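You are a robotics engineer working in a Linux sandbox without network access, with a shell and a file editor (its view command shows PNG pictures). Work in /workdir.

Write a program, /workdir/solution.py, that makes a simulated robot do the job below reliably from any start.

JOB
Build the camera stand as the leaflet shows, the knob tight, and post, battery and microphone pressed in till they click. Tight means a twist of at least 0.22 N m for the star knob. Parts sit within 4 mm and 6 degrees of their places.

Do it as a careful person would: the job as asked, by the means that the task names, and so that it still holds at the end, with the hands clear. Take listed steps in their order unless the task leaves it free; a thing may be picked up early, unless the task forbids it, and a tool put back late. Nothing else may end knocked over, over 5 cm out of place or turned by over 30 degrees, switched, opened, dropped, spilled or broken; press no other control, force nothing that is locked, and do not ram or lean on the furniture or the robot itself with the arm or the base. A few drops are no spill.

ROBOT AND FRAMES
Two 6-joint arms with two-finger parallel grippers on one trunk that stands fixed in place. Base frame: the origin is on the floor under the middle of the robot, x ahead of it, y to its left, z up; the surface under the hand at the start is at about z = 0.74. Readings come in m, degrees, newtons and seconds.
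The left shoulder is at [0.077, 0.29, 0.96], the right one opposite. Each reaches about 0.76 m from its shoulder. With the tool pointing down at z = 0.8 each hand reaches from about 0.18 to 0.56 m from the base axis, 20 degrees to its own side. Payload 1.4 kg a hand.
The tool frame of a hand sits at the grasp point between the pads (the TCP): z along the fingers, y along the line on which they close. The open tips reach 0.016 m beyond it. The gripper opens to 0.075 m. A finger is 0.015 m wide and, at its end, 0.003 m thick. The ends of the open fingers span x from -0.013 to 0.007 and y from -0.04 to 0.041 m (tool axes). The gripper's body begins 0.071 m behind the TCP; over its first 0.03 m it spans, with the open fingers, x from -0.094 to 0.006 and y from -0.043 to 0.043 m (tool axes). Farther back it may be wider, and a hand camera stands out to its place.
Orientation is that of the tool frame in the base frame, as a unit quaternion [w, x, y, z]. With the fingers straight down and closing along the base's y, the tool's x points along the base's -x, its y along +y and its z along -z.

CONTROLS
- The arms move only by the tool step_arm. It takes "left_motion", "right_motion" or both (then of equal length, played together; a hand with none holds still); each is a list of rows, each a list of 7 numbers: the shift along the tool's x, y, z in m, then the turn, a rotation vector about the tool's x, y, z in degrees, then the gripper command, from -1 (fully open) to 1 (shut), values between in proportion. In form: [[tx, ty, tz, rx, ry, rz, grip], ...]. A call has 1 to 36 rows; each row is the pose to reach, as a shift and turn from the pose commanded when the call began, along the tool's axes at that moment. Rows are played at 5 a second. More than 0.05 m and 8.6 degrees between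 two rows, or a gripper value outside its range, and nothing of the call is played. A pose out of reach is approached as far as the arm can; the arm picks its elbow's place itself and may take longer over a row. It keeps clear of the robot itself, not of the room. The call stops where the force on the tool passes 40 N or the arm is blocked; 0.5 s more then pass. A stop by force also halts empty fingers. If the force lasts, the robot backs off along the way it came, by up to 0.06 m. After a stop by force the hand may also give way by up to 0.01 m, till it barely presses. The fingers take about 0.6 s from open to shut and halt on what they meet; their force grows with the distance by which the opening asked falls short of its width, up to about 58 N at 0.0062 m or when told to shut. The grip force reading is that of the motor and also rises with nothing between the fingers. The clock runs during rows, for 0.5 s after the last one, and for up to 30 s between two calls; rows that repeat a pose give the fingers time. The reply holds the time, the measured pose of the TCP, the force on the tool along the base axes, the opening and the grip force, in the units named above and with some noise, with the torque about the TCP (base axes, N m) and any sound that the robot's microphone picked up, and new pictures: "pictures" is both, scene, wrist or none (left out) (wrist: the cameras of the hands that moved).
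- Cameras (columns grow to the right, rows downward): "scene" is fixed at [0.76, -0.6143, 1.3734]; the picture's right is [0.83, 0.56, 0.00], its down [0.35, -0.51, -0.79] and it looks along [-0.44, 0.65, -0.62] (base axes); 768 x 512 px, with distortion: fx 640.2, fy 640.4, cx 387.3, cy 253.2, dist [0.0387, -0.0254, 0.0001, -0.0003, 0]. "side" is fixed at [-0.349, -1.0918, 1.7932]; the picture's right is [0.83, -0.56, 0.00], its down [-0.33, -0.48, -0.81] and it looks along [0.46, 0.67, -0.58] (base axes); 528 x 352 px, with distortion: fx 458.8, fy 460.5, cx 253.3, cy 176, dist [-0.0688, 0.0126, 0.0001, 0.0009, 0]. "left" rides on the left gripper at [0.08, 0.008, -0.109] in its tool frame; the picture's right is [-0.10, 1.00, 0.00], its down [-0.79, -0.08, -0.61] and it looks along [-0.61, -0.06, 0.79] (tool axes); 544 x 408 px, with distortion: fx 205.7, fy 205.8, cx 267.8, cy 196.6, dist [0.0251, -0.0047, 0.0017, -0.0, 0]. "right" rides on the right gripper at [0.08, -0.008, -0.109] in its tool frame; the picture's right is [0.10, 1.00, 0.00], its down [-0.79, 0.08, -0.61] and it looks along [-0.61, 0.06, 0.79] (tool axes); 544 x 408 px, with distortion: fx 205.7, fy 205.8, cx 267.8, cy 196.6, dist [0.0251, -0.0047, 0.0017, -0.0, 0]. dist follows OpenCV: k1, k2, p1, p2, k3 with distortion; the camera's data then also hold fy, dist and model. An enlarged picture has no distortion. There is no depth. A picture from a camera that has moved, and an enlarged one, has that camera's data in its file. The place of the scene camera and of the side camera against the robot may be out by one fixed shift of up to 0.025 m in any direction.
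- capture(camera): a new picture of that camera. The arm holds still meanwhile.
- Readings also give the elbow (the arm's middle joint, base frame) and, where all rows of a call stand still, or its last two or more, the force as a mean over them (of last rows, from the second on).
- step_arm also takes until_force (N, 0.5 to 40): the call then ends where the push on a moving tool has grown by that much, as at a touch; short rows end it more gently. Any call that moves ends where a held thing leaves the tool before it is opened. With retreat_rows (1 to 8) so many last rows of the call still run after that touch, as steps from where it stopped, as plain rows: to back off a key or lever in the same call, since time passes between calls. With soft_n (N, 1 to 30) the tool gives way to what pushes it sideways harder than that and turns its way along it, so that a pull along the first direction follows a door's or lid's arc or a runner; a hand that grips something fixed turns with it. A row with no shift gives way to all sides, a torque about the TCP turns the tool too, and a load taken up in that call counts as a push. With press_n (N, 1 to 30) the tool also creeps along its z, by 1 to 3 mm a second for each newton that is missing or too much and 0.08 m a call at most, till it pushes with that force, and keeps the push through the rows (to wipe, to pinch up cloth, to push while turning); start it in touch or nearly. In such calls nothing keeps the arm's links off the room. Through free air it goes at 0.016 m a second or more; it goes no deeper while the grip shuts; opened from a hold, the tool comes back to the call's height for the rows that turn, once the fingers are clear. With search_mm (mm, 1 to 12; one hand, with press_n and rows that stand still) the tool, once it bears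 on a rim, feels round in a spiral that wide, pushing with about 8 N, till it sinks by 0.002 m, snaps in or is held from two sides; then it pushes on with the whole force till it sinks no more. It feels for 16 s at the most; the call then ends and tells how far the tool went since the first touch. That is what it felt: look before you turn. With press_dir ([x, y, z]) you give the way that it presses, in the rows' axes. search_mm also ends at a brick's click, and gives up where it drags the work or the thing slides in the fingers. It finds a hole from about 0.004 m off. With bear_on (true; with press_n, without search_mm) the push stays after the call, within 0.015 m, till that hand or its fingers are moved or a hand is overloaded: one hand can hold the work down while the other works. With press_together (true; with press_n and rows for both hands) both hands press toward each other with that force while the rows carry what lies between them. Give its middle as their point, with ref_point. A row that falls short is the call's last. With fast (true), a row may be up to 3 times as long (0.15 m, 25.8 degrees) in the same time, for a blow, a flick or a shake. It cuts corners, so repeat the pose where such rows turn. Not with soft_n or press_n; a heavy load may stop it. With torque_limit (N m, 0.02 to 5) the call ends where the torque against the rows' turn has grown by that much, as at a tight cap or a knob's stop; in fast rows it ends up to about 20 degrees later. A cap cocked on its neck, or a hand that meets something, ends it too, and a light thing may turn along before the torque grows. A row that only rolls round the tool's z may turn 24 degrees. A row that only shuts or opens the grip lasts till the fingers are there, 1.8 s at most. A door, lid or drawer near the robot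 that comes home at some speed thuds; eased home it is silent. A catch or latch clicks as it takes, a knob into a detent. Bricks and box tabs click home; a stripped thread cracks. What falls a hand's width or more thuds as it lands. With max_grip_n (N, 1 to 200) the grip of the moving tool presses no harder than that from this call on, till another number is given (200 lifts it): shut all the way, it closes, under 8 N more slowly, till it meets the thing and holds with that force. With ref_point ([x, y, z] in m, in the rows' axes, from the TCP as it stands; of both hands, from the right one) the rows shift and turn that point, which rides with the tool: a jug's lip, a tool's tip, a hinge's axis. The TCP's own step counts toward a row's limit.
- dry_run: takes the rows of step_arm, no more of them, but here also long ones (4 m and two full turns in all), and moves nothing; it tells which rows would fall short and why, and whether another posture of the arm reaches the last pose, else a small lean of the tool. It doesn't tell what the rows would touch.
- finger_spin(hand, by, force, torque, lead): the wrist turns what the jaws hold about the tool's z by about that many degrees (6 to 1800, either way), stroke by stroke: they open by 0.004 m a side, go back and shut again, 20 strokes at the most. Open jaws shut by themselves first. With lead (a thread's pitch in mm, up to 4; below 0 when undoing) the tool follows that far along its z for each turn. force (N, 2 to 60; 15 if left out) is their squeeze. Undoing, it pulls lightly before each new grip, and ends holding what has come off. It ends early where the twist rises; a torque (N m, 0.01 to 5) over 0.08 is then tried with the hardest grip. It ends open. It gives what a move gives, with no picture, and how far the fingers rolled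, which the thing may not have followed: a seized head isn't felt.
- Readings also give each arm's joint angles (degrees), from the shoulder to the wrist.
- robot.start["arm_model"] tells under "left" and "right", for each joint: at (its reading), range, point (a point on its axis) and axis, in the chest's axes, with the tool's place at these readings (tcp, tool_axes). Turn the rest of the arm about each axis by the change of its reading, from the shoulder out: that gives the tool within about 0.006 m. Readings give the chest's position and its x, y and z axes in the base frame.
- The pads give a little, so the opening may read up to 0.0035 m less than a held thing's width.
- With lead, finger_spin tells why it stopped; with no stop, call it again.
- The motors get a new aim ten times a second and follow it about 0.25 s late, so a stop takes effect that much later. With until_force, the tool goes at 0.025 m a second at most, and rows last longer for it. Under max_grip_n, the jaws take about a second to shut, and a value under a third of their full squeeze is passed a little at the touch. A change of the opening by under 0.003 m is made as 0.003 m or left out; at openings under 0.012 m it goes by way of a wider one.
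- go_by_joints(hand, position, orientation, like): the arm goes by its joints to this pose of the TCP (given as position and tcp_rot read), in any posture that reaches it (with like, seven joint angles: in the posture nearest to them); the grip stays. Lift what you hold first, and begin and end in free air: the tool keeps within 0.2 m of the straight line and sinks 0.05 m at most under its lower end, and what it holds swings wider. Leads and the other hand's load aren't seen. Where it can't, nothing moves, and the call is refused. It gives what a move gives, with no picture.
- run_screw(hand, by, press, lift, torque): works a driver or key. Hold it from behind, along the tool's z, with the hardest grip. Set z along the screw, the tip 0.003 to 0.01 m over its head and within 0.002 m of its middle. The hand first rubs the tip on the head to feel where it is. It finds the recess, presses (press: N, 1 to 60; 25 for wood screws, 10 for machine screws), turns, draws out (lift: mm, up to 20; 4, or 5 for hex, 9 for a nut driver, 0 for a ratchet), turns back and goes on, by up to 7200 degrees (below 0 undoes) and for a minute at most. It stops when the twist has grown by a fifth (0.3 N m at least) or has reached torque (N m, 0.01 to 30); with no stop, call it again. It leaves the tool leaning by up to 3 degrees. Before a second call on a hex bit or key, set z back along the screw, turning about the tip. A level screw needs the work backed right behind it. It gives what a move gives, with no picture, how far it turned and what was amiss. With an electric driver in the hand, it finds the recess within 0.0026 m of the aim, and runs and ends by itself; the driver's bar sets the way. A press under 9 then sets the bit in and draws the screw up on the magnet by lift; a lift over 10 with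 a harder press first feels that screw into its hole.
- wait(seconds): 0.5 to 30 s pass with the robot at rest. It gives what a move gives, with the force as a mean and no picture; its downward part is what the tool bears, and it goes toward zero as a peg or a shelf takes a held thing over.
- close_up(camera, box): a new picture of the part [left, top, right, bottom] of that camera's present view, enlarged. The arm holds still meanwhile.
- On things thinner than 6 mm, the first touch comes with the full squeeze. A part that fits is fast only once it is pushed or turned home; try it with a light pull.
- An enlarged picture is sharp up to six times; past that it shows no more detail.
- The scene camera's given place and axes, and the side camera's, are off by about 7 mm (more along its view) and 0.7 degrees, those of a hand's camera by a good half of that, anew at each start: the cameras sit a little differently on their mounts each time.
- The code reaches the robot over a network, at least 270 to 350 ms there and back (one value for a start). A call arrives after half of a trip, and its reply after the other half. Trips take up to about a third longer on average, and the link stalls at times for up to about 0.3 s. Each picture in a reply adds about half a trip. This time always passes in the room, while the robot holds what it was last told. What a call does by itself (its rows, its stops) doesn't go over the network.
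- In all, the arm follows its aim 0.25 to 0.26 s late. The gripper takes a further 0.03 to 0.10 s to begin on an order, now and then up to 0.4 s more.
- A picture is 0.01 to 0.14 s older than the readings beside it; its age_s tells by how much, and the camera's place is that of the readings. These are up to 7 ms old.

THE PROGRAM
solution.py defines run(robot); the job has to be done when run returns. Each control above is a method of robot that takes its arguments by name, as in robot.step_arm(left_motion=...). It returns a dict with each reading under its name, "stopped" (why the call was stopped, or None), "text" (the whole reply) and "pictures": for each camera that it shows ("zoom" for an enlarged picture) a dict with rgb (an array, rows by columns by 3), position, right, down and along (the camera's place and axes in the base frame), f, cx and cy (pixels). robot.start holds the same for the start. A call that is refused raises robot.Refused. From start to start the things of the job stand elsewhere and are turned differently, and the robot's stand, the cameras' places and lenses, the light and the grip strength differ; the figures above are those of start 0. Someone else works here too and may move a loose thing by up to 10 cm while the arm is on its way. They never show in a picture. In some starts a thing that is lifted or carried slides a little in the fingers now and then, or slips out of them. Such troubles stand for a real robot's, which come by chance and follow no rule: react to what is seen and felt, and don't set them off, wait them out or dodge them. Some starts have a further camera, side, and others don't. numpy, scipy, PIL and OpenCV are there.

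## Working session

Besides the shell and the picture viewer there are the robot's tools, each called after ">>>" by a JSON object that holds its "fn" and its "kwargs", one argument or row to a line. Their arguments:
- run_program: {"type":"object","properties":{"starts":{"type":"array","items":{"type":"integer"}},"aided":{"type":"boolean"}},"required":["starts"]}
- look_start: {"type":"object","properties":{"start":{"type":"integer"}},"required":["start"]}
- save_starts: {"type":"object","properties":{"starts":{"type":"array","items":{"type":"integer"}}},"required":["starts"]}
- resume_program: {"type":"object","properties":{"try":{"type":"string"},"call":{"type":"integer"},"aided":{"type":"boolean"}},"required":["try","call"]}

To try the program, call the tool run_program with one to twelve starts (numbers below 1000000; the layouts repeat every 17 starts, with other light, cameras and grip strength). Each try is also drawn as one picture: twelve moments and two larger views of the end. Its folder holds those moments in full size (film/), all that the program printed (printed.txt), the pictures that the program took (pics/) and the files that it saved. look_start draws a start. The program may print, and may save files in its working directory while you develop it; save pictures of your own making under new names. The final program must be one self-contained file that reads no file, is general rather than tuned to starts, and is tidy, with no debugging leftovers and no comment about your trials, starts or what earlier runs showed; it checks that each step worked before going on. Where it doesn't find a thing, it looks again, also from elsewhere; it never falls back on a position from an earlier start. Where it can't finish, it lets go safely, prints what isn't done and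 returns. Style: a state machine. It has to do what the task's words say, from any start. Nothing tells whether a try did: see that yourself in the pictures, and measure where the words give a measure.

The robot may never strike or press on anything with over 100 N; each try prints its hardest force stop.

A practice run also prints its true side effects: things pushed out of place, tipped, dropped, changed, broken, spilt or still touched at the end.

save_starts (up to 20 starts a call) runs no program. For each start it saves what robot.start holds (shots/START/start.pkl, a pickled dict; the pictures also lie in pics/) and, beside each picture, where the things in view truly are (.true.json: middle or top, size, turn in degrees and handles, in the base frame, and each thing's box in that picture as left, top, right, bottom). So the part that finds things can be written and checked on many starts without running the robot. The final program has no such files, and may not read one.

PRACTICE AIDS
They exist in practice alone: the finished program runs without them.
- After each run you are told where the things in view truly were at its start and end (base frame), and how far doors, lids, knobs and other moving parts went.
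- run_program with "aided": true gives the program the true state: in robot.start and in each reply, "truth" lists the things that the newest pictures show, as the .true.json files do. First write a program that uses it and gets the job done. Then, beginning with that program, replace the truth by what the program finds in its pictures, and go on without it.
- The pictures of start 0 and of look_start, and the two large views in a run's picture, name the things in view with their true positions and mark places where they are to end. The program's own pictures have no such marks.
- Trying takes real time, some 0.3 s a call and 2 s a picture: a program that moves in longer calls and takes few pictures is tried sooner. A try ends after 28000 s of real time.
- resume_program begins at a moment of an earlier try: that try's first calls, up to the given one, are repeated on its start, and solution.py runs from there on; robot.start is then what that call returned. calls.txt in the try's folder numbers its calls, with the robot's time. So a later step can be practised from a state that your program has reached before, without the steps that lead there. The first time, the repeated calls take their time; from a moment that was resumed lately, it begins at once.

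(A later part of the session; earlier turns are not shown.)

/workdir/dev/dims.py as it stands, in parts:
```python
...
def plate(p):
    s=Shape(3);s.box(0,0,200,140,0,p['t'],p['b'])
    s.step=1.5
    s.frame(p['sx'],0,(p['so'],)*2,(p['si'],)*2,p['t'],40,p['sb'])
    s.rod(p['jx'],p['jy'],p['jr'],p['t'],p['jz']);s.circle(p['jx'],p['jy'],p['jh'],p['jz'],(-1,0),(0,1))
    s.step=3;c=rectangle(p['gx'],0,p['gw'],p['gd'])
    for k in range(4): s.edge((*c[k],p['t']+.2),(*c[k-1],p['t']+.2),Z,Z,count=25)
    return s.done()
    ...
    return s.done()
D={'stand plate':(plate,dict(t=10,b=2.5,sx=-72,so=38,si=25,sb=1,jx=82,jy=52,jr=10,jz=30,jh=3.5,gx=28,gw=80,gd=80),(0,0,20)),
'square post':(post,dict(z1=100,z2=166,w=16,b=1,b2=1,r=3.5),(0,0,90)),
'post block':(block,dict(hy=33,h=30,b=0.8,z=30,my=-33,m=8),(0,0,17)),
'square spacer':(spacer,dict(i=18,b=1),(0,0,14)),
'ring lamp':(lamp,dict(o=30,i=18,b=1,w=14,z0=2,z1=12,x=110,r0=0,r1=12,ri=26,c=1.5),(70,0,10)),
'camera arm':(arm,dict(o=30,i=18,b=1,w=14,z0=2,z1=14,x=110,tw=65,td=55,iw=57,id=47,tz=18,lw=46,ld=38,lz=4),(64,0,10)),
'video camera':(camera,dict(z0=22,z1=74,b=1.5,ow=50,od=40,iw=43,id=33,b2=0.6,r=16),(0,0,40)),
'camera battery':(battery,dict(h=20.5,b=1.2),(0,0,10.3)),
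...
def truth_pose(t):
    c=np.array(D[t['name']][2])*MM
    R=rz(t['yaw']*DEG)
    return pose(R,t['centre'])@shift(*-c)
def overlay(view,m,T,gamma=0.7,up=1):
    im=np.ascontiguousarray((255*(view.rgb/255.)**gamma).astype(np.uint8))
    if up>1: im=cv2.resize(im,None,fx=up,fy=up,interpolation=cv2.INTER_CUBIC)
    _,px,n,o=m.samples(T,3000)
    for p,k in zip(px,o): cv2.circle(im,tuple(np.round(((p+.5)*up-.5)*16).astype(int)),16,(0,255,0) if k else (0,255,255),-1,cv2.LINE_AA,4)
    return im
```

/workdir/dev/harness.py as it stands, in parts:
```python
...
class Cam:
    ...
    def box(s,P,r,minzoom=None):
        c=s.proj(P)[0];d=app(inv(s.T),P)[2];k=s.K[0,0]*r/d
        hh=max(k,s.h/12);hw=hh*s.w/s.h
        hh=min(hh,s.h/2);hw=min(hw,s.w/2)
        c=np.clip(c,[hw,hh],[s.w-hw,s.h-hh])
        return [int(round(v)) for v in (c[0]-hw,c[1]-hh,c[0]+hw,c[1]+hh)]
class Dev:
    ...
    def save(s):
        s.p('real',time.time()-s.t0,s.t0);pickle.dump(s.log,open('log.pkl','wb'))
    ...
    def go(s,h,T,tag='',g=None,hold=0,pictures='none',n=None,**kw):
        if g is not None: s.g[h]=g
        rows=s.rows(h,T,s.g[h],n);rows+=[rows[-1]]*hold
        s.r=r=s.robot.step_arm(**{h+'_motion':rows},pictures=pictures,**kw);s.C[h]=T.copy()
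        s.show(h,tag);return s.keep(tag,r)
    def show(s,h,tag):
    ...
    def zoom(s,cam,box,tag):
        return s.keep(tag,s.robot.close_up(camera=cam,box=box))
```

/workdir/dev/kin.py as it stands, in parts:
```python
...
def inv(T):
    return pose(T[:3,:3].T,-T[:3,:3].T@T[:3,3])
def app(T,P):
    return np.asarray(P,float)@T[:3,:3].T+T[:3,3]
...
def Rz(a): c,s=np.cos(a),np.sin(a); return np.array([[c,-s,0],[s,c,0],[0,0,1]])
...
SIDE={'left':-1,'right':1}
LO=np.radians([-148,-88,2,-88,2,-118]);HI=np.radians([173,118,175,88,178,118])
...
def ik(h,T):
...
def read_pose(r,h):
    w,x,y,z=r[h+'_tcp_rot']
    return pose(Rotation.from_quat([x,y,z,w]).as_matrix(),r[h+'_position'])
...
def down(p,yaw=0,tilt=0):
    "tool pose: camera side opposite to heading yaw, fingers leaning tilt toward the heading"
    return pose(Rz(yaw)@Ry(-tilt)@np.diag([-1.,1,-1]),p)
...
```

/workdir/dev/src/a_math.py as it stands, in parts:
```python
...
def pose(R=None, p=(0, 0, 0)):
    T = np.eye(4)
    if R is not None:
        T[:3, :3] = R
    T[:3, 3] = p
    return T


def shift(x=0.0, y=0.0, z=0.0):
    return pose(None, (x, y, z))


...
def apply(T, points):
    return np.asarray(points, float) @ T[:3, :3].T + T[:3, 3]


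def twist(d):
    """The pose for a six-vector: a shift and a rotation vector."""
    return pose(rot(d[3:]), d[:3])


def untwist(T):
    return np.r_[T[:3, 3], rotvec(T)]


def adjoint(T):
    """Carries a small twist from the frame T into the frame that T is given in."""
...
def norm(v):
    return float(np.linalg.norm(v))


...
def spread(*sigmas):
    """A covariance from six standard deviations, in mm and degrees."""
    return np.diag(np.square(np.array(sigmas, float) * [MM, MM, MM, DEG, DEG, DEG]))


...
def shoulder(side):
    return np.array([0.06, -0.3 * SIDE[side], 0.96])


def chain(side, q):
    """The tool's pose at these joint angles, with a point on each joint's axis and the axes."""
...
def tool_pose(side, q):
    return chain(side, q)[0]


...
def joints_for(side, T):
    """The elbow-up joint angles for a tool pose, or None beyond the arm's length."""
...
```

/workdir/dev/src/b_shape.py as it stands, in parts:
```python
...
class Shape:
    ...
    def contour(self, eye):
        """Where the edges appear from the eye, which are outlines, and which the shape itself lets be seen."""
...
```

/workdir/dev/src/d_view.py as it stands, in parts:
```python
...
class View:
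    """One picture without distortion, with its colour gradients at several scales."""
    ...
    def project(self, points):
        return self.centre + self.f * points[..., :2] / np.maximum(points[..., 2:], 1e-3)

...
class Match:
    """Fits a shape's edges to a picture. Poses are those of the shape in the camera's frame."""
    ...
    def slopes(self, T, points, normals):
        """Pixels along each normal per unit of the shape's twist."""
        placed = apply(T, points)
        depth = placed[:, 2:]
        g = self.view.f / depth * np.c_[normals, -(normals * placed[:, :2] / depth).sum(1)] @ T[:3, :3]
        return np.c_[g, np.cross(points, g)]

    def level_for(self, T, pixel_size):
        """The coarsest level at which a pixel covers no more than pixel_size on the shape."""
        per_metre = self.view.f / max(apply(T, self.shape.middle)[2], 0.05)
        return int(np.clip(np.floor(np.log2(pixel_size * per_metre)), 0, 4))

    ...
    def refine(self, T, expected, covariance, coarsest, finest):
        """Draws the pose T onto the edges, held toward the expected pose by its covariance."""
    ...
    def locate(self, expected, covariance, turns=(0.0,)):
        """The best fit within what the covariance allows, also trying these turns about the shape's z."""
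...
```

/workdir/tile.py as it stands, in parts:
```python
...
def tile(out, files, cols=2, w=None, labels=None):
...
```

View /workdir/view/v.png

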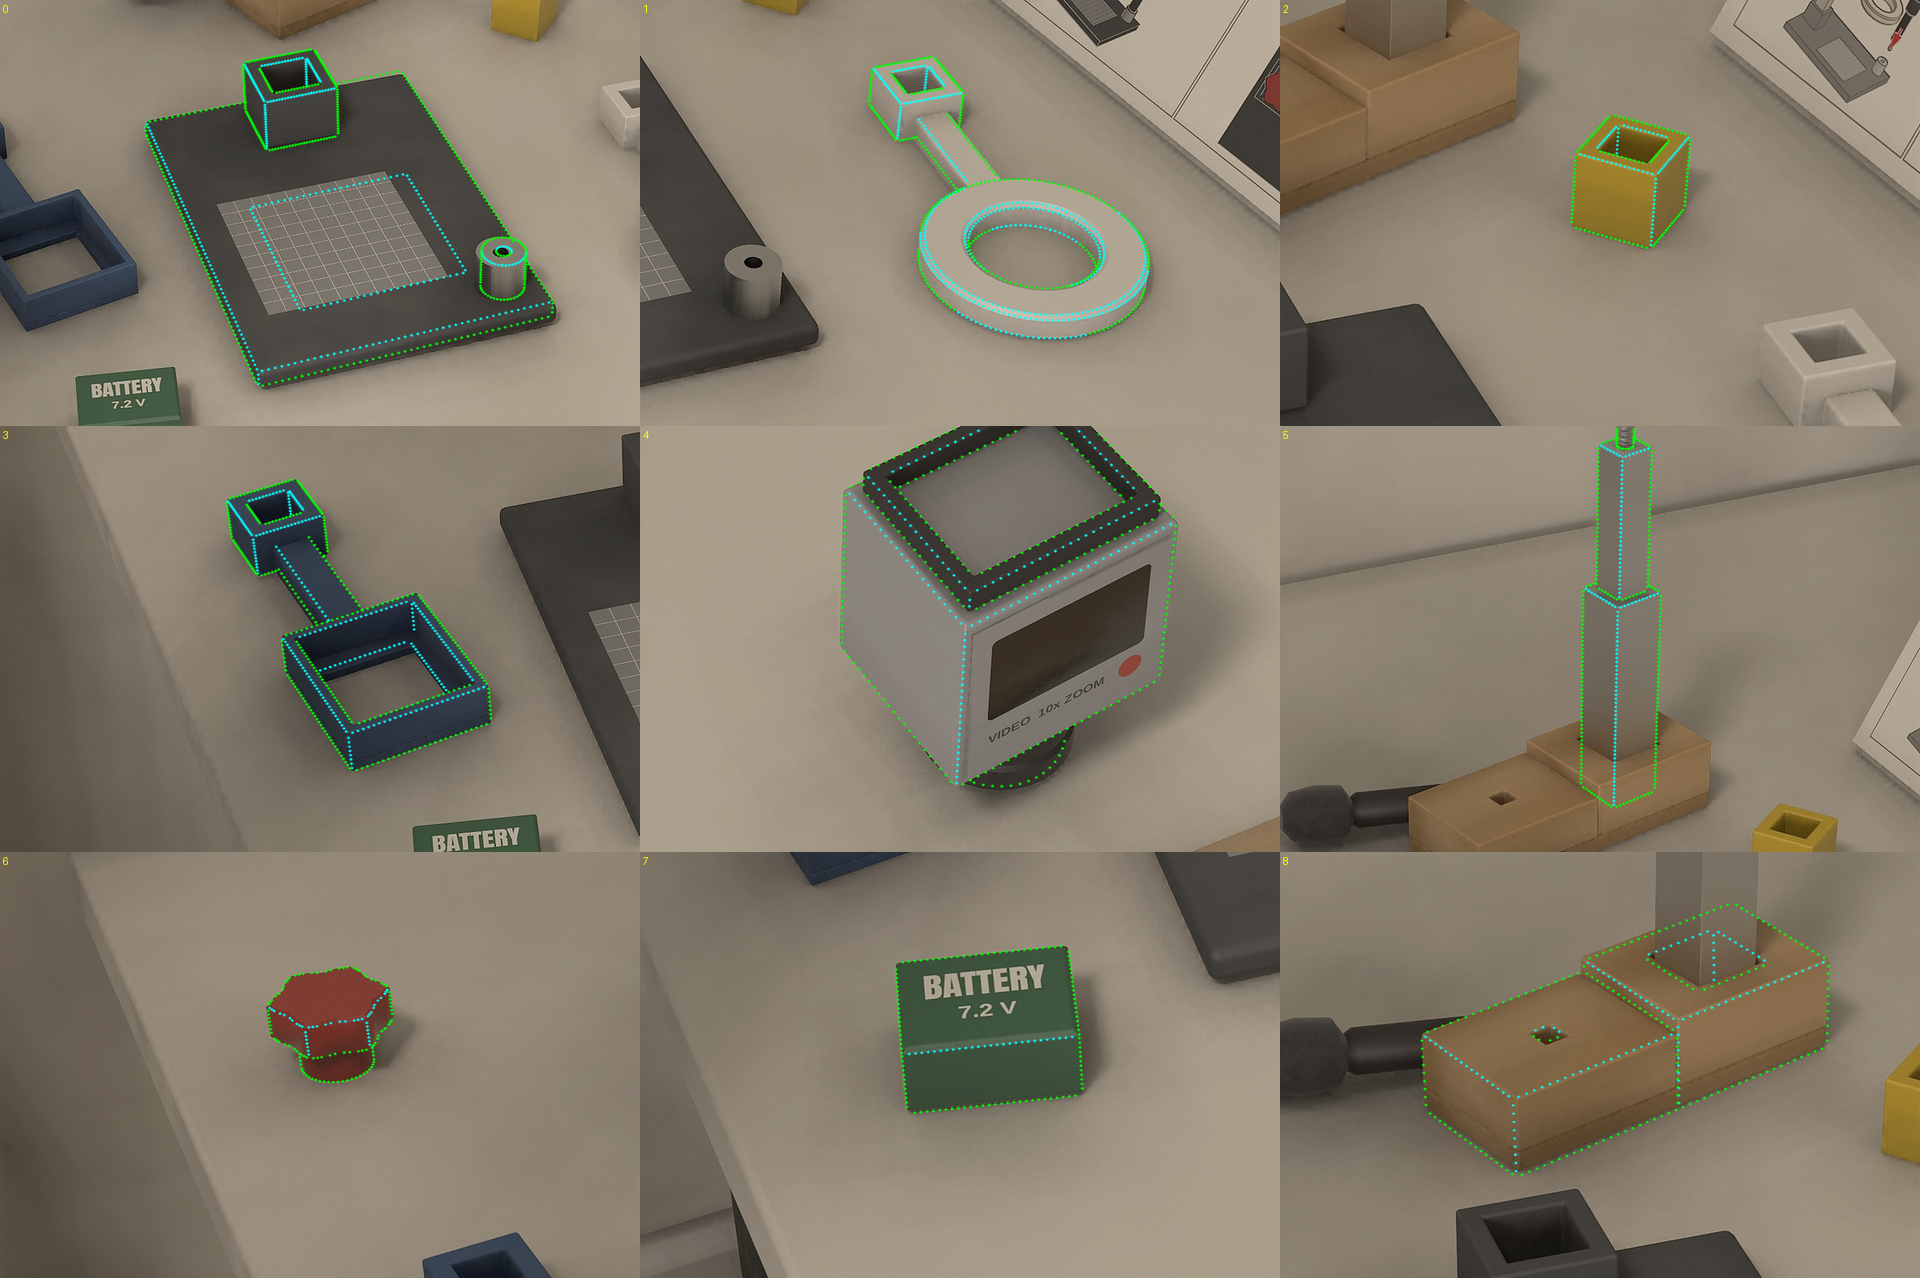

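```bash
cd /workdir/dev; sed -i "s/c=rectangle(p\['gx'\],0,/c=rectangle(p['gx'],p['gy'],/; s/gx=28,gw=80,gd=80/gx=27,gy=-11,gw=80,gd=84/; s/b2=0.6,r=16/b2=0.6,r=18/" dims.py
cat > t2.py <<'EOF'
from dims import *
import pickle,time
sys.path.insert(0,'/workdir');from tile import tile
np.set_printoptions(precision=2,suppress=True,linewidth=200)
def fitdims(n,items,iters=7,fixed=(),show=True):
    fn,p,_=D[n];p=dict(p);keys=[k for k in p if k not in fixed]
    for it in range(iters):
        sh=fn(p);alt=[]
        for k in keys:
            for e in(1e-3,-1e-3):
                s2=fn({**p,k:p[k]+e})
                if len(s2.point)==len(sh.point): alt.append((s2,e));break
            else: alt.append((sh,1))
        H=np.eye(len(keys))/1.0**2;g=np.zeros(len(keys));sc=[]
        for I in items:
            m=Match(I['v'],sh,I.get('bl',()));fine=m.level_for(I['T'],0.3*MM)+(it<2)+(it<1)
            f=m.refine(I['T'],I['T0'],I['cov'],fine+1,fine)
            if f is None: continue
            I['T']=f.pose;I['score']=f.score;sc.append(f.score)
            pts,nr,res,w,hits=m.last;J=m.slopes(f.pose,pts,nr);eye=inv(f.pose)[:3,3];base=sh.contour(eye)[0][m.kept]
            K=np.array([((s2.contour(eye)[0][m.kept]-base)*J[:,:3]).sum(1)/e for s2,e in alt]).T
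            K[np.abs(K)>50]=0
            A=J.T@(w[:,None]*J)+np.linalg.inv(I['cov']);B=J.T@(w[:,None]*K)
            H+=K.T@(w[:,None]*K)-B.T@np.linalg.solve(A,B);g+=K.T@(w*res)
        d=np.linalg.solve(H,g)
        for k,x in zip(keys,d): p[k]=float(p[k]+1.3*x)
    sd=np.sqrt(np.diag(np.linalg.inv(H)))
    print(n,len(items),'score',np.round(np.percentile(sc,[0,50,100]),2),' '.join(f'{k}={p[k]:.2f}({s:.2f})' for k,s in zip(keys,sd)))
    return p
if __name__=='__main__':
  Ls=[pickle.load(open(f'/workdir/runs/004_start{s}/log.pkl','rb')) for s in(8,1,5,10)]
  ims=[];out={}
  for n in D:
    items=[];sh=D[n][0](D[n][1])
    for L in Ls:
        tr={t['name']:t for t in L[0][2]['truth']}
        for tag,C,r in L:
            if tag=='sz '+n or (tag.startswith('calz') and n in('stand plate','camera arm','ring lamp')):
                v=View(r['pictures']['zoom']);bl=[]
                W=truth_pose(tr[n]);turns=(0,)
                cov=spread(15,15,15,1,1,2) if tag[0]=='s' else spread(15,15,15,3,3,3)
                if n=='microphone':
                    best=[]
                    for a in(0,90,180,270):
                        W=pose(rz((tr[n]['yaw']+a)*DEG)@ry(86*DEG),tr[n]['centre'])@shift(z=-.049)
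                        f=Match(v,sh).locate(inv(v.stated_pose)@W,spread(15,15,15,2,2,.01));best.append((f.score if f else 0,a,W))
                    _,a,W=max(best,key=lambda b:b[0]);print('mic turn',a);cov=spread(15,15,15,2,2,.01)
                T0=inv(v.stated_pose)@W
                m=Match(v,sh);f=m.locate(T0,cov)
                if f and n=='square post': bl=[(D['post block'][0](D['post block'][1]),f.pose@inv(W)@truth_pose(tr['post block']),0.002)]
                if f and f.score>(0.5 if tag[0]=='c' else 0.3) and f.share_seen>0.6: items.append(dict(v=v,T=f.pose,T0=T0,cov=cov,bl=bl))
    items=items[:30]
    out[n]=p=fitdims(n,items)
    I=items[-1] if n not in('microphone','stand plate') else items[0];im=overlay(I['v'],Match(I['v'],D[n][0](p)),I['T'])
    c=np.clip(I['v'].project(apply(I['T'],sh.middle)),[260,200],np.array(im.shape[1::-1])-[260,200]).astype(int);ims.append(im[c[1]-200:c[1]+200,c[0]-260:c[0]+260])
  pickle.dump(out,open('dims1.pkl','wb'))
  tile('/workdir/view/v.png',ims,4)
EOF
time python3 t2.py
```

```text
stand plate 30 score [0.55 0.69 0.82] t=11.31(0.09) b=0.71(0.17) sx=-74.40(0.07) so=37.38(0.09) si=25.32(0.07) sb=-1.12(0.16) jx=79.63(0.07) jy=50.63(0.07) jr=11.09(0.03) jz=30.37(0.10) jh=3.24(0.06) gx=25.92(0.16) gy=-11.77(0.04) gw=82.15(0.32) gd=85.80(0.09)
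square post 4 score [0.58 0.74 0.83] z1=100.06(0.38) z2=166.13(0.31) w=15.98(0.10) b=-0.16(0.23) b2=0.04(0.22) r=3.86(0.07)
post block 4 score [0.57 0.62 0.66] hy=32.64(0.03) h=29.13(0.17) b=-0.69(0.10) z=28.25(0.09) my=-32.53(0.13) m=8.79(0.20)
square spacer 4 score [0.75 0.88 0.94] i=16.63(0.09) b=0.65(0.13)
ring lamp 30 score [0.51 0.72 0.79] o=29.53(0.10) i=16.61(0.10) b=-0.72(0.17) w=15.76(0.13) z0=2.76(0.15) z1=11.57(0.08) x=110.09(0.10) r0=-0.90(0.14) r1=10.71(0.13) ri=26.75(0.04) c=0.02(0.03)
camera arm 30 score [0.42 0.79 0.9 ] o=30.18(0.10) i=16.86(0.09) b=0.48(0.10) w=15.89(0.08) z0=0.33(0.18) z1=11.70(0.12) x=111.35(0.37) tw=65.79(0.22) td=55.78(0.17) iw=58.31(0.22) id=48.42(0.18) tz=17.93(0.08) lw=47.24(0.26) ld=39.37(0.16) lz=0.48(0.13)
video camera 4 score [0.81 0.85 0.88] z0=22.12(0.20) z1=72.64(0.13) b=0.46(0.22) ow=50.37(0.16) od=40.38(0.17) iw=42.97(0.13) id=33.04(0.12) b2=2.00(0.23) r=17.74(0.16)
camera battery 4 score [0.66 0.91 0.97] h=18.62(0.16) b=-0.96(0.21)
star knob 4 score [0.72 0.76 0.81] r=11.52(0.05) z=14.29(0.08) r1=17.71(0.08) r2=15.95(0.08)
mic turn 270
mic turn 90
mic turn 270
mic turn 270Traceback (most recent call last):
  File "/workdir/dev/t2.py", line 53, in <module>
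    out[n]=p=fitdims(n,items)
             ~~~~~~~^^^^^^^^^
  File "/workdir/dev/t2.py", line 28, in fitdims
    print(n,len(items),'score',np.round(np.percentile(sc,[0,50,100]),2),' '.join(f'{k}={p[k]:.2f}({s:.2f})' for k,s in zip(keys,sd)))
                                        ~~~~~~~~~~~~~^^^^^^^^^^^^^^^
    return _quantile_unchecked(
        a, q, axis, out, overwrite_input, method, keepdims, weights)
    return _ureduce(a,
                    func=_quantile_ureduce_func,
    ...<5 lines>...
                    overwrite_input=overwrite_input,
                    method=method)
    r = func(a, **kwargs)
    result = _quantile(arr,
                       quantiles=q,
    ...<2 lines>...
                       out=out,
                       weights=wgt)
    slices_having_nans = np.isnan(arr[-1, ...])
                                  ~~~^^^^^^^^^
IndexError: index -1 is out of bounds for axis 0 with size 0

real	1m38.879s
user	1m37.551s
sys	0m1.685s
```

View /workdir/view/v.png

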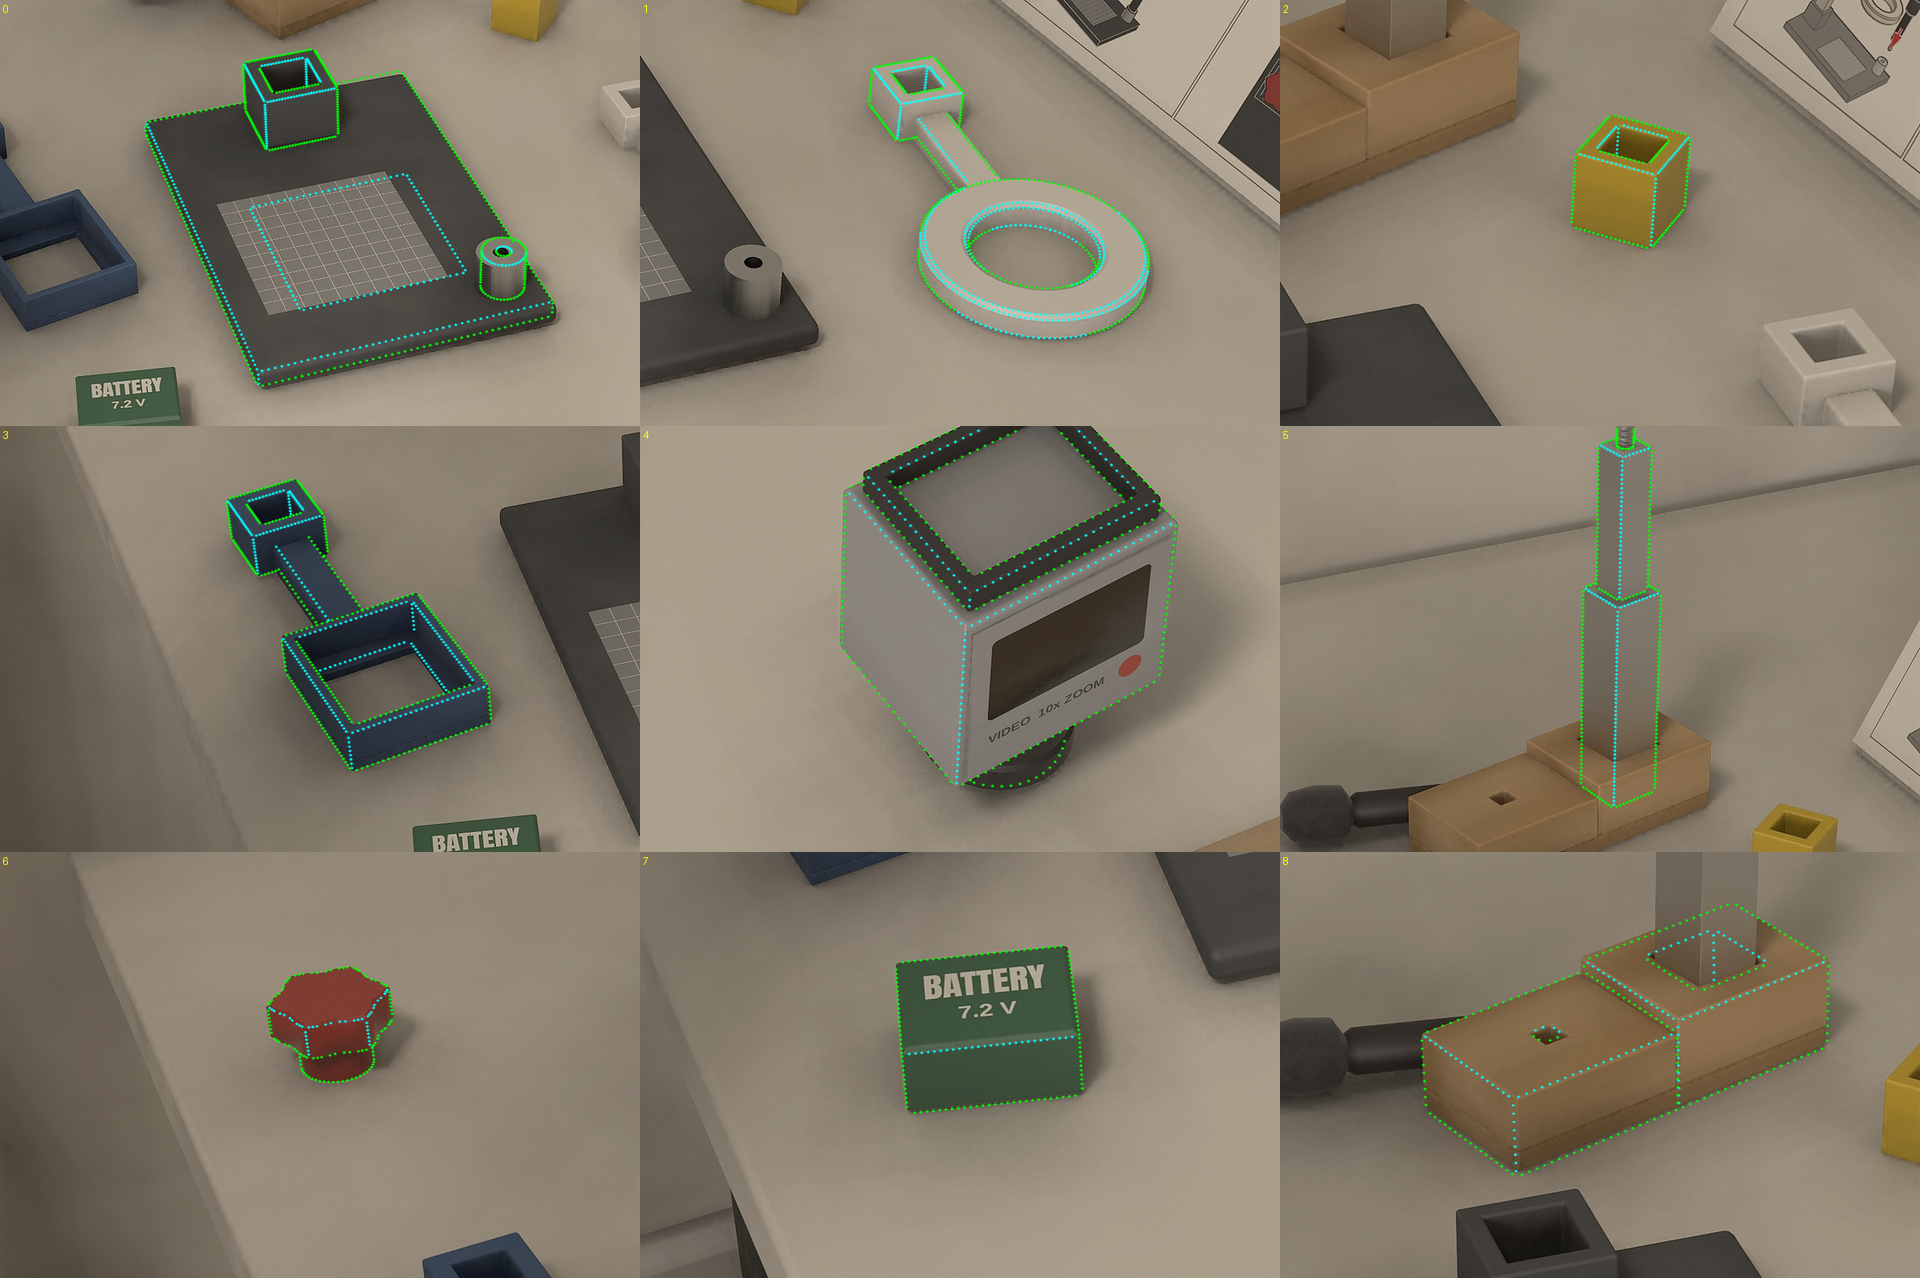

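```bash
cd /workdir/dev; cat > t3.py <<'EOF'
from dims import *
import pickle,kin
np.set_printoptions(precision=2,suppress=True,linewidth=200)
p=dict(D['stand plate'][1]);p.update(t=11.3,b=.7,sx=-74.4,so=37.6,si=25.3,sb=0.3,jx=79.6,jy=50.6,jr=11.1,jz=30.3,jh=3.2,gx=25.9,gy=-11.8,gw=85,gd=85.8)
sh=plate(p);out=[]
for s in(8,1,5,10):
    L=pickle.load(open(f'/workdir/runs/004_start{s}/log.pkl','rb'));tr={t['name']:t for t in L[0][2]['truth']};W=truth_pose(tr['stand plate'])
    for i,(tag,C,r) in enumerate(L):
        if tag.startswith('calz'):
            h=tag[5:];v=View(r['pictures']['zoom']);r0=L[i-1][2];Tt=kin.read_pose(r0,h)
            T0=inv(v.stated_pose)@W
            A=adjoint(inv(W)@Tt);cov=A@spread(8,8,8,3,3,3)@A.T
            f=Match(v,sh).locate(T0,cov)
            if f is None: continue
            Cw=W@inv(f.pose);mount=inv(Tt)@v.stated_pose
            e=untwist(inv(Tt)@Cw@inv(mount))
            q=joints_for(h,Tt)
            if s==8 or (s==1 and h=='left'): print(s,h,'%.2f %.2f'%(f.score,f.share_seen),np.round(q/DEG),e[:3]/MM,e[3:]/DEG,(joints_for(h,Cw@inv(mount))-q)/DEG)
            out.append(dict(s=s,h=h,score=f.score,seen=f.share_seen,q=q,qc=joints_for(h,C[h]),rel=f.pose,H=f.information,W=W,mount=mount,Tt=Tt))
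pickle.dump(out,open('cal.pkl','wb'))
EOF
python3 t3.py
```

```text
8 left 0.46 0.64 [61. 23. 70. 67. 86. -3.] [ -6.77 -16.64 -25.58] [ 3.72 -5.37 -0.14] [ 0.49 -5.07  1.97 -2.2  -3.73  1.12]
8 left 0.50 1.00 [45. 30. 70. 78. 87. 77.] [ 13.63 -11.39  -0.04] [ 6.04  0.25 -0.1 ] [ 1.6  -4.18  6.63 -8.4  -1.38  2.07]
8 left 0.44 1.00 [45. 34. 64. 80. 84. 90.] [10.45 -3.71 -1.27] [6.34 2.23 0.58] [  0.58  -5.91   9.58 -10.16  -2.11   0.82]
8 left 0.45 1.00 [46. 43. 63. 71. 91. 72.] [ 11.03 -13.28   0.21] [ 5.69 -0.36 -0.9 ] [ 1.33 -3.91  7.1  -8.72 -1.18  2.16]
8 left 0.51 0.71 [ 67.  15.  84.  48. 101.  25.] [ -3.85 -28.06 -17.91] [ 3.9  -3.67 -1.33] [ 3.22 -2.7   1.02 -2.9  -0.03  3.01]
8 left 0.54 0.76 [ 65.  26.  85.  39. 104.  30.] [ -4.15 -23.71  -4.99] [ 4.14 -3.35 -1.16] [ 1.84 -1.49  2.14 -5.41 -0.87  1.59]
8 left 0.11 0.37 [ 46.  18.  87.  47.  62. -41.] [15.07 11.81 -0.08] [-1.6   8.6  -4.08] [ 0.27  5.52 -8.07  8.56  6.88  1.76]
8 left 0.50 0.54 [ 50.   3. 106.  35.  79.  -9.] [ -8.93  -9.8  -25.79] [ 2.94 -5.88  0.75] [-0.93 -6.51  3.25 -2.06 -4.39 -0.3 ]
8 left 0.61 0.93 [47. 49. 44. 73. 93. 28.] [ -1.68 -20.94  -0.58] [ 3.88 -4.11 -0.62] [ 1.57 -4.51  8.22 -9.13 -0.94  1.88]
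8 left 0.60 1.00 [43. 21. 95. 55. 96. 49.] [  5.69 -16.03  -4.53] [ 5.44 -2.01 -1.02] [ 1.41 -3.34  4.19 -6.2  -1.67  1.9 ]
8 left 0.62 0.87 [ 61.  16.  77.  57. 108.  37.] [ -1.2  -23.36  -6.7 ] [ 4.38 -2.95 -1.79] [ 2.15 -1.73  2.23 -5.18 -0.49  2.05]
8 left 0.60 1.00 [ 54.  21.  73.  69. 109.  57.] [  7.72 -19.34  -6.69] [ 5.34 -1.17 -1.91] [ 1.88 -2.58  3.59 -5.85 -1.23  2.09]
8 left 0.57 1.00 [48. 22. 86. 61. 98. 53.] [  6.36 -17.37  -3.88] [ 5.55 -1.72 -1.11] [ 1.52 -3.06  4.17 -6.46 -1.51  1.9 ]
8 left 0.64 0.88 [ 51.  -4. 108.  37.  97.  15.] [-10.23 -21.02  -8.89] [ 2.94 -4.6  -0.91] [ 2.64 -2.39  1.33 -3.98  0.21  2.31]
8 right 0.70 0.84 [ 26.  20.  83.  51.  76. -28.] [ 15.    -7.77 -13.89] [-1.81  1.24  3.93] [-3.28 -0.41 -1.03  4.28 -2.39  0.3 ]
8 right 0.74 0.98 [  5.  30.  94.  25.  67. -34.] [ 11.55  -4.85 -12.42] [-1.97  1.06  4.33] [-2.66  0.09 -1.52  4.65 -2.33  0.88]
8 right 0.63 0.96 [ 29.  36.  81.  45.  83. -21.] [ 12.15  -6.31 -11.16] [-1.46  1.65  3.55] [-2.13 -0.67 -0.68  3.71 -1.37  1.2 ]
8 right 0.50 1.00 [ 38.  18.  82.  78.  87. -44.] [ 11.11  -0.25 -12.03] [-1.74  1.71  4.09] [-1.82  1.25 -3.94  5.25 -0.17  2.11]
8 right 0.68 1.00 [  6.  -2. 115.  55.  57. -68.] [ 11.54   1.28 -16.27] [-1.96 -0.25  4.45] [-4.38  1.64 -3.23  6.64 -1.67 -1.96]
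8 right 0.61 1.00 [  4. -20. 117.  52.  71. -28.] [11.78 -6.66 -8.51] [-2.37  0.86  3.87] [-5.38  0.95 -1.29  4.14 -4.26 -1.89]
8 right 0.73 1.00 [ 11.  23.  88.  58.  76. -53.] [ 14.07  -3.33 -12.17] [-2.33  0.2   3.96] [-3.13  0.95 -3.13  5.04 -1.74  0.24]
8 right 0.52 1.00 [ 35.   6. 107.  57.  98.  37.] [ 1.49 -9.93 -6.56] [0.32 1.78 3.14] [-1.99 -0.89 -0.41  2.67 -1.17  1.36]
8 right 0.64 1.00 [23. 43. 64. 78. 83. 51.] [ -3.37  -5.64 -14.38] [0.34 1.83 3.1 ] [-1.62  0.79 -3.92  4.75 -1.05  1.3 ]
8 right 0.52 1.00 [28. 12. 82. 81. 93. 32.] [ 2.66 -8.72 -7.14] [-0.08  1.49  3.44] [-1.84 -0.64 -0.64  2.41 -1.03  1.65]
8 right 0.52 1.00 [19. 39. 62. 74. 93. 30.] [ 0.91 -7.09 -7.68] [-0.57  1.9   2.9 ] [-1.49 -0.02 -1.49  2.79 -1.58  1.46]
8 right 0.56 1.00 [ 28.  29.  90.  55.  80. -59.] [ 17.89  -0.49 -12.28] [-2.13  0.18  3.71] [-3.13  0.   -2.01  4.53 -1.17  0.19]
8 right 0.41 1.00 [ 44.  18. 105.  54.  87. -38.] [14.34 -1.78 -8.32] [-1.33  1.58  3.94] [-2.26 -0.38 -1.    3.55 -0.19  1.57]
8 right 0.78 0.91 [ 10.  23.  82.  64.  55. -71.] [ 12.55  -0.23 -16.24] [-2.01 -0.52  4.44] [-3.36  2.35 -4.6   6.84 -1.65 -0.95]
1 left 0.57 1.00 [  2.  -5. 123.  40.  71. -39.] [ 3.89 -1.91 -3.58] [-1.38  0.48  2.4 ] [ 0.7  -2.06  1.56 -0.24  1.63 -1.55]
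1 left 0.61 1.00 [ 29.  -8. 122.  54. 105.  51.] [ 4.81 -2.92 -2.59] [-0.14 -1.1   2.18] [ 2.31 -0.3   0.11  0.2   1.41  0.  ]
1 left 0.66 0.72 [ 27.  -5. 111.  41.  79. -15.] [-0.28 -4.61 -1.81] [-1.44  0.33  2.62] [ 2.05 -0.8   0.37  0.08  2.62 -0.88]
1 left 0.66 1.00 [  1.   8. 118.  55.  53. -90.] [ 1.62 -0.99  1.26] [-0.49  1.34  2.82] [ 0.63 -1.23  1.52 -1.41  1.34 -1.65]
1 left 0.58 0.93 [ 36.  -2. 107.  50.  86.  -8.] [ 1.46 -3.03 -0.55] [-1.29 -0.31  2.48] [ 1.62 -0.95  1.08 -0.69  1.94 -1.  ]
1 left 0.58 1.00 [ 55.  24.  88.  71. 119.  97.] [ 5.96 -6.14 -1.31] [ 0.44 -1.03  1.91] [ 1.23  1.8  -2.02  0.54  1.   -0.68]
1 left 0.56 1.00 [  7.  15. 103.  69.  84.  35.] [ 9.08 -1.85 -2.39] [-0.6  -1.82  2.25] [ 2.2  -2.35  1.5  -0.49  1.26  0.04]
1 left 0.63 0.85 [ 11.  17. 106.  57.  80.  87.] [ 6.57 -0.18  0.12] [ 0.81 -1.27  2.31] [ 1.7  -0.66  0.26 -0.77  1.23 -0.44]
1 left 0.72 1.00 [ 49. -18. 133.  42. 112.  41.] [ 7.03 -5.87 -3.01] [-0.77 -1.54  2.09] [4.14 0.16 0.37 0.45 3.22 1.8 ]
1 left 0.62 1.00 [  2.  -2. 115.  44.  76. -31.] [ 2.92 -2.35 -6.94] [-1.28  0.73  2.44] [ 0.94 -1.88  0.62  1.    1.84 -1.54]
1 left 0.56 1.00 [ 49.  -4. 111.  69. 112.  81.] [ 5.79 -4.05 -1.85] [ 0.49 -1.12  2.16] [ 2.19  0.72 -0.45 -0.07  1.17 -0.06]
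1 left 0.53 0.98 [ 32.   1. 114.  65.  90. 106.] [6.67 0.49 0.87] [ 1.63 -0.75  3.  ] [ 1.95 -0.43  0.53 -1.45  1.19 -1.07]
1 left 0.58 0.99 [ 13.  18. 102.  63.  86.  53.] [ 7.96 -1.98  0.25] [ 0.07 -1.73  2.46] [ 2.12 -1.44  1.36 -1.16  1.23 -0.26]
1 left 0.60 0.80 [ 41.  46.  63.  66.  89. -12.] [ 1.57 -1.11  1.46] [-1.1  -0.55  2.47] [ 0.67 -1.45  2.85 -2.19  1.01 -1.79]
```

```bash
cd /workdir/dev; cat > t4.py <<'EOF'
from dims import *
import pickle
from scipy.optimize import least_squares
np.set_printoptions(precision=2,suppress=True,linewidth=200)
O=[o for o in pickle.load(open('cal.pkl','rb')) if o['score']>0.4]
def torque(h,q):
    T,P,A=chain(h,q)
    ms=[(1,1.3,(P[1]+P[2])/2),(2,1.0,(P[2]+P[3])/2),(3,0.45,(P[3]+P[4])/2),(4,0.4,P[4]+0.01*T[:3,2]),(5,0.7,P[4]+0.08*T[:3,2]+0.005*T[:3,0])]
    return np.array([sum(np.cross(c-P[j],[0,0,-9.81*m])@A[j] for k,m,c in ms if k>=j) for j in range(6)])
for o in O: o['tau']=torque(o['h'],o['q']);o['J']=None
def run(use,verbose=False):
  allr=[]
  for s in(8,1,5,10):
    S=[o for o in O if o['s']==s]
    def res(x,raw=False):
        W=S[0]['W']@twist([x[0]*MM*.3,x[1]*MM*.3,0,0,0,x[2]*DEG*.3]);R=[];E=[]
        for o in S:
            y=x[3:].reshape(2,-1)[int(o['h']=='right')]
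            q=o['q']+y[:6]*3*DEG
            if 'sag' in use: q=q+y[12:18]*o['tau']*DEG*[0,.2,.3,1,1,0]
            if 'play' in use: q=q+y[18:24]*np.tanh(o['tau']/0.1)*DEG*.5
            if 'hys' in use: q=q+y[36:42]*(o['qc']-o['q'])*(abs(o['qc']-o['q']).max()<0.03)
            if 'gain' in use: q=q+y[30:36]*(o['q']-np.radians([30,20,90,50,90,0]))*.02
            B=np.eye(4)
            if 'base' in use: c=shift(*shoulder(o['h']));B=c@twist(y[24:30]*[.003,.003,.003,DEG,DEG,DEG])@inv(c)
            Tt=B@tool_pose(o['h'],q);M=o['mount']@twist(y[6:12]*[.003,.003,.003,.4*DEG,.4*DEG,.4*DEG])
            Tm=W@inv(o['rel'])@inv(M);e=untwist(inv(Tt)@Tm)
            E.append(np.r_[Tt[:3,:3]@e[:3]/MM,Tt[:3,:3]@e[3:]/DEG]);R.append(E[-1]/[.7,.7,.7,.2,.2,.2])
        return np.array(E) if raw else np.r_[np.ravel(R),x]
    x=least_squares(res,np.zeros(3+84),loss='soft_l1',max_nfev=8).x;E=res(x,True);allr.append(E)
    if verbose:
        for y in x[3:].reshape(2,-1): print(s,'dq',y[:6]*3,'eye',y[6:12]*[3,3,3,.4,.4,.4],*[f'{k} {y[i:i+6]*m}' for k,i,m in(('sag',12,[0,.2,.3,1,1,0]),('play',18,.5),('base',24,[3,3,3,1,1,1]),('gain',30,2),('hys',36,1)) if k in use])
  E=np.vstack(allr);print(use,'rms',np.sqrt((E**2).mean(0)),'mad',np.median(abs(E),0)*1.48)
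for use in([],['sag'],['base'],['play'],['gain'],['hys']): run(use,use in([],['sag']))
run(['sag','play','base','gain','hys'],True)
EOF
time python3 t4.py
```

```text
8 dq [ 1.71 -1.88  2.23 -4.8  -1.08  1.96] eye [ 0.53 -1.38 -0.04 -0.13 -0.08 -0.13]
8 dq [-2.15  0.18 -1.34  3.1  -1.13  1.35] eye [-0.25  0.22 -2.8   0.02  0.15  0.16]
1 dq [ 0.86 -0.33  0.15 -0.48  1.24 -2.17] eye [-2.5  -2.46 -3.08  0.18 -0.05  0.12]
1 dq [-1.57  1.02 -0.92  2.45 -0.23  0.7 ] eye [ 2.65  0.26 -2.1  -0.17  0.37  0.18]
5 dq [ 0.46 -0.49 -0.74  1.49  2.48  1.69] eye [ 0.32  0.28 -0.73  0.02  0.06 -0.01]
5 dq [-0.71  0.57  0.64  0.9   1.13  2.39] eye [-0.    0.03 -0.02 -0.   -0.02  0.04]
10 dq [ 0.08  0.64 -0.87  1.02 -0.09  0.45] eye [ 0.82 -1.81 -2.52  0.17  0.14  0.06]
10 dq [ 1.66 -1.83  1.69 -2.94  1.37 -0.42] eye [ 2.34 -0.46  0.88 -0.12  0.06 -0.08]
[] rms [2.24 3.66 3.86 0.6  0.43 0.38] mad [1.81 2.33 2.38 0.38 0.38 0.22]
8 dq [ 1.78 -7.51  5.49 -5.57 -1.38  1.47] eye [-0.46  3.65  2.91 -0.39 -0.47 -0.36] sag [ 0.    0.44 -0.16 -0.11  0.01 -0.  ]
8 dq [-1.92  1.27 -0.79  2.24 -0.7   2.23] eye [ 0.01  0.85 -8.18 -0.1   0.46  0.42] sag [ 0.   -0.08 -0.07  0.65 -0.55  0.  ]
1 dq [ 0.89 -0.69  0.1  -0.63  1.22 -2.09] eye [-2.44 -2.38 -3.01  0.15 -0.01  0.15] sag [-0.    0.05  0.02  0.33  0.14  0.  ]
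1 dq [-1.55  1.59 -0.96  2.23 -0.28  0.63] eye [ 2.39 -0.09 -2.25 -0.14  0.32  0.15] sag [ 0.   -0.06 -0.03  0.68 -0.24  0.  ]
5 dq [ 0.38 -0.46 -0.62  1.42  2.38  1.63] eye [ 0.27  0.25 -0.67  0.02  0.06 -0.01] sag [-0.   -0.   -0.03  0.17  0.   -0.  ]
5 dq [-0.74  0.32  0.5   0.84  1.09  2.36] eye [-0.    0.03 -0.06 -0.   -0.02  0.04] sag [-0.    0.03  0.03  0.09 -0.01  0.  ]
10 dq [-0.04 -0.01 -0.29  0.77 -0.03  0.39] eye [ 0.15 -0.42 -0.83  0.06  0.04  0.01] sag [ 0.    0.04 -0.01  0.07  0.07  0.  ]
10 dq [ 1.57 -1.12  0.69 -2.39  1.11 -0.47] eye [ 0.91 -0.47  0.32 -0.04  0.01 -0.05] sag [-0.    0.02  0.03 -0.13 -0.    0.  ]
['sag'] rms [2.64 3.48 3.03 0.6  0.44 0.36] mad [1.86 2.15 2.49 0.4  0.46 0.21]
['base'] rms [2.72 3.6  3.8  0.6  0.44 0.36] mad [2.07 2.26 2.02 0.35 0.49 0.21]
['play'] rms [2.17 3.61 3.86 0.56 0.39 0.37] mad [1.73 2.37 2.35 0.41 0.31 0.25]
['gain'] rms [2.21 3.66 3.4  0.61 0.42 0.36] mad [1.9  2.15 1.98 0.44 0.36 0.22]
['hys'] rms [2.27 3.6  3.77 0.61 0.43 0.37] mad [1.68 2.17 1.9  0.38 0.39 0.22]
8 dq [ 1.13 -2.21  1.8  -5.03 -1.47  1.59] eye [ 0.52 -1.02  0.13 -0.14 -0.12 -0.15] sag [-0.    0.12  0.02 -0.3   0.   -0.  ] play [ 0.   -0.06  0.05 -0.1  -0.02 -0.  ] base [-2.52  2.18 -1.66 -0.09 -0.29 -0.13] gain [ 0.76  1.74 -1.18 -0.22  0.11  0.05] hys [ 0. -0. -0. -0. -0. -0.]
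8 dq [-1.61  0.93 -1.27  3.24 -0.84  1.63] eye [-0.28 -0.28 -3.44  0.03  0.18  0.2 ] sag [ 0.   -0.03 -0.04  0.49  0.02 -0.  ] play [ 0.    0.03 -0.04  0.1   0.01 -0.  ] base [ 1.37 -1.1   1.23  0.5  -0.14 -0.18] gain [ 0.23 -0.48  0.59 -0.99 -0.14  0.  ] hys [-0.08  0.09 -0.07 -0.21  0.11 -0.09]
1 dq [ 0.44  0.01 -0.37  1.13  0.62 -2.49] eye [-2.42 -8.    1.31  0.1  -0.31 -0.07] sag [ 0.    0.02 -0.26  0.25 -0.23  0.  ] play [ 0.    0.   -0.01 -0.14  0.2   0.  ] base [-3.16  1.61  0.94  0.61 -0.37 -0.05] gain [-0.07  0.01  0.25 -2.09  0.93 -0.13] hys [-0.36 -0.08  0.19  0.66 -0.62 -0.21]
1 dq [-0.81  0.36  0.27  2.7  -0.59  1.73] eye [ 2.99 -1.83 -2.53 -0.23  0.22  0.09] sag [-0.    0.16 -0.14 -0.15 -0.16 -0.  ] play [-0.    0.01  0.01  0.1   0.19 -0.  ] base [ 7.76 -1.96  0.39  0.49 -1.16 -0.09] gain [ 1.08 -0.79  1.15  0.3   0.8   0.19] hys [-0.74 -0.19 -0.08 -0.32 -0.16 -0.27]
5 dq [ 0.58  0.04 -1.21  1.84  2.4   1.9 ] eye [ 1.63  0.06 -1.77  0.01  0.12 -0.03] sag [-0.    0.03 -0.05  0.33  0.03  0.  ] play [-0.    0.   -0.03  0.16  0.05  0.  ] base [-0.16 -0.47  0.73  0.26 -0.35 -0.06] gain [ 0.09  0.24  0.22 -0.31 -0.17  0.34] hys [-0.23 -0.07  0.03  0.1  -0.04  0.05]
5 dq [-0.46  0.44  0.39  0.94  1.19  2.62] eye [-0.52 -0.01  0.05  0.04 -0.    0.08] sag [-0.   -0.01  0.04  0.13 -0.01 -0.  ] play [-0.    0.01  0.01  0.02  0.01 -0.  ] base [ 0.65 -0.16  0.1  -0.01 -0.03 -0.05] gain [-0.13 -0.27  0.12  0.05  0.    0.01] hys [-0.07 -0.23  0.19  0.12  0.15 -0.09]
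10 dq [-0.11 -0.   -0.36  0.75 -0.1   0.41] eye [ 0.25 -0.53 -0.96  0.06  0.04  0.01] sag [-0.    0.04 -0.01  0.07  0.08 -0.  ] play [ 0.   -0.   -0.01  0.03  0.12  0.  ] base [-0.28  0.07  0.13  0.07 -0.12  0.01] gain [ 0.22  0.27 -0.25  0.07 -0.41  0.07] hys [-0.  0.  0.  0.  0.  0.]
10 dq [ 1.42 -1.26  0.97 -2.66  1.13 -0.47] eye [ 1.15 -0.62  0.32 -0.05  0.01 -0.05] sag [ 0.    0.01  0.04 -0.15 -0.01  0.  ] play [ 0.   -0.04  0.03 -0.06 -0.02 -0.  ] base [-0.81 -0.13 -0.75 -0.07 -0.16  0.16] gain [ 0.14  0.43 -0.32  0.    0.07  0.05] hys [ 0.08  0.07 -0.28  0.03  0.1   0.04]
['sag', 'play', 'base', 'gain', 'hys'] rms [2.32 3.17 3.7  0.57 0.43 0.33] mad [1.39 1.52 1.8  0.29 0.3  0.19]
real	1m24.904s
user	1m42.622s
sys	0m0.084s
```

```bash
cd /workdir/dev; python3 - <<'EOF'
s=open('harness.py').read()
s=s.replace("s.C[h]=T.copy()\n        s.show","s.C[h]=read_pose(r,h) if r['stopped'] else T.copy()\n        s.show")
open('harness.py','w').write(s)
EOF
cat > /workdir/solution.py <<'EOF'
import sys
sys.path.insert(0,'/workdir/dev')
from harness import *
def ok(h,T):
    q=ik(h,T)
    return q is not None and (q>LO+0.1).all() and (q<HI-0.1).all() and q[2]>0.5 and chain(h,q)[1][:,1].max()<0.36
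def run(robot):
    d=Dev(robot);tr={t['name']:t for t in robot.start['truth']}
    park={'left':down([0.25,0.27,1.0],0,0.1),'right':down([0.25,-0.3,1.0],0,0.1)}
    post=np.array(tr['square post']['centre'])
    for h in SIDE:
        for g in (0.6,0,-0.5,-1):
            r=d.go(h,park[h],f'fing {h} {g}',g=g,hold=3)
            d.zoom(h,[130,150,400,352],f'fingz {h} {g}')
    for n,t in tr.items():
        if 'size' not in t or 'leaflet' in n or 'swap' in n: continue
        c=np.array(t['centre']);h='left' if c[1]>0 else 'right';top=t['foot_top_z'][1]
        pts=[c]
        if n=='stand plate': R=Rz(np.radians(t['yaw']));pts=[c,c+R@[-0.07,0,0]]
        for c in pts:
          k=0
          for yaw in (-1.6,-0.8,0,0.8,1.6):
            for tilt in (0,0.25,0.5):
                T=down([c[0],c[1],top+0.055],yaw+SIDE[h]*0.4,tilt);T[:2,3]+=0.015*T[:2,2]
                if n=='square post': T=down([c[0],c[1],0.97],yaw*0.6+SIDE[h]*0.4,tilt);T[:2,3]-=0.03*Rz(yaw*0.6+SIDE[h]*0.4)[:2,0]
                body=app(T,[[0,0,0],[-0.09,0,-0.07],[0.08,0,-0.109],[-0.045,0,-0.1]])
                if not ok(h,T) or (n!='square post' and (np.linalg.norm(body[:,:2]-post[:2],axis=1)<0.1).any()): continue
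                if k==0:
                    U=d.C[h].copy();U[2,3]=max(U[2,3],0.96);d.go(h,U)
                    U=T.copy();U[2,3]=0.96
                    if not ok(h,U): U=down(U[:3,3],yaw+SIDE[h]*0.4,0.5)
                    d.go(h,U)
                k+=1
                r=d.go(h,T,f'near {h}')
                cam=Cam({**robot.start['pictures'][h]});cam.T=read_pose(r,h)@inv(read_pose(robot.start,h))@cam.T
                d.zoom(h,cam.box(c,0.45*max(t['size'])+0.02),f'nz {h} {n}')
                break
        U=d.C[h].copy();U[2,3]=max(U[2,3],0.96)
        if not ok(h,U): U[:2,3]-=0.05*Rz(SIDE[h]*0.4)[:2,0]
        d.go(h,U);d.go(h,park[h])
    d.save()
EOF
```

```text
(no output)
```

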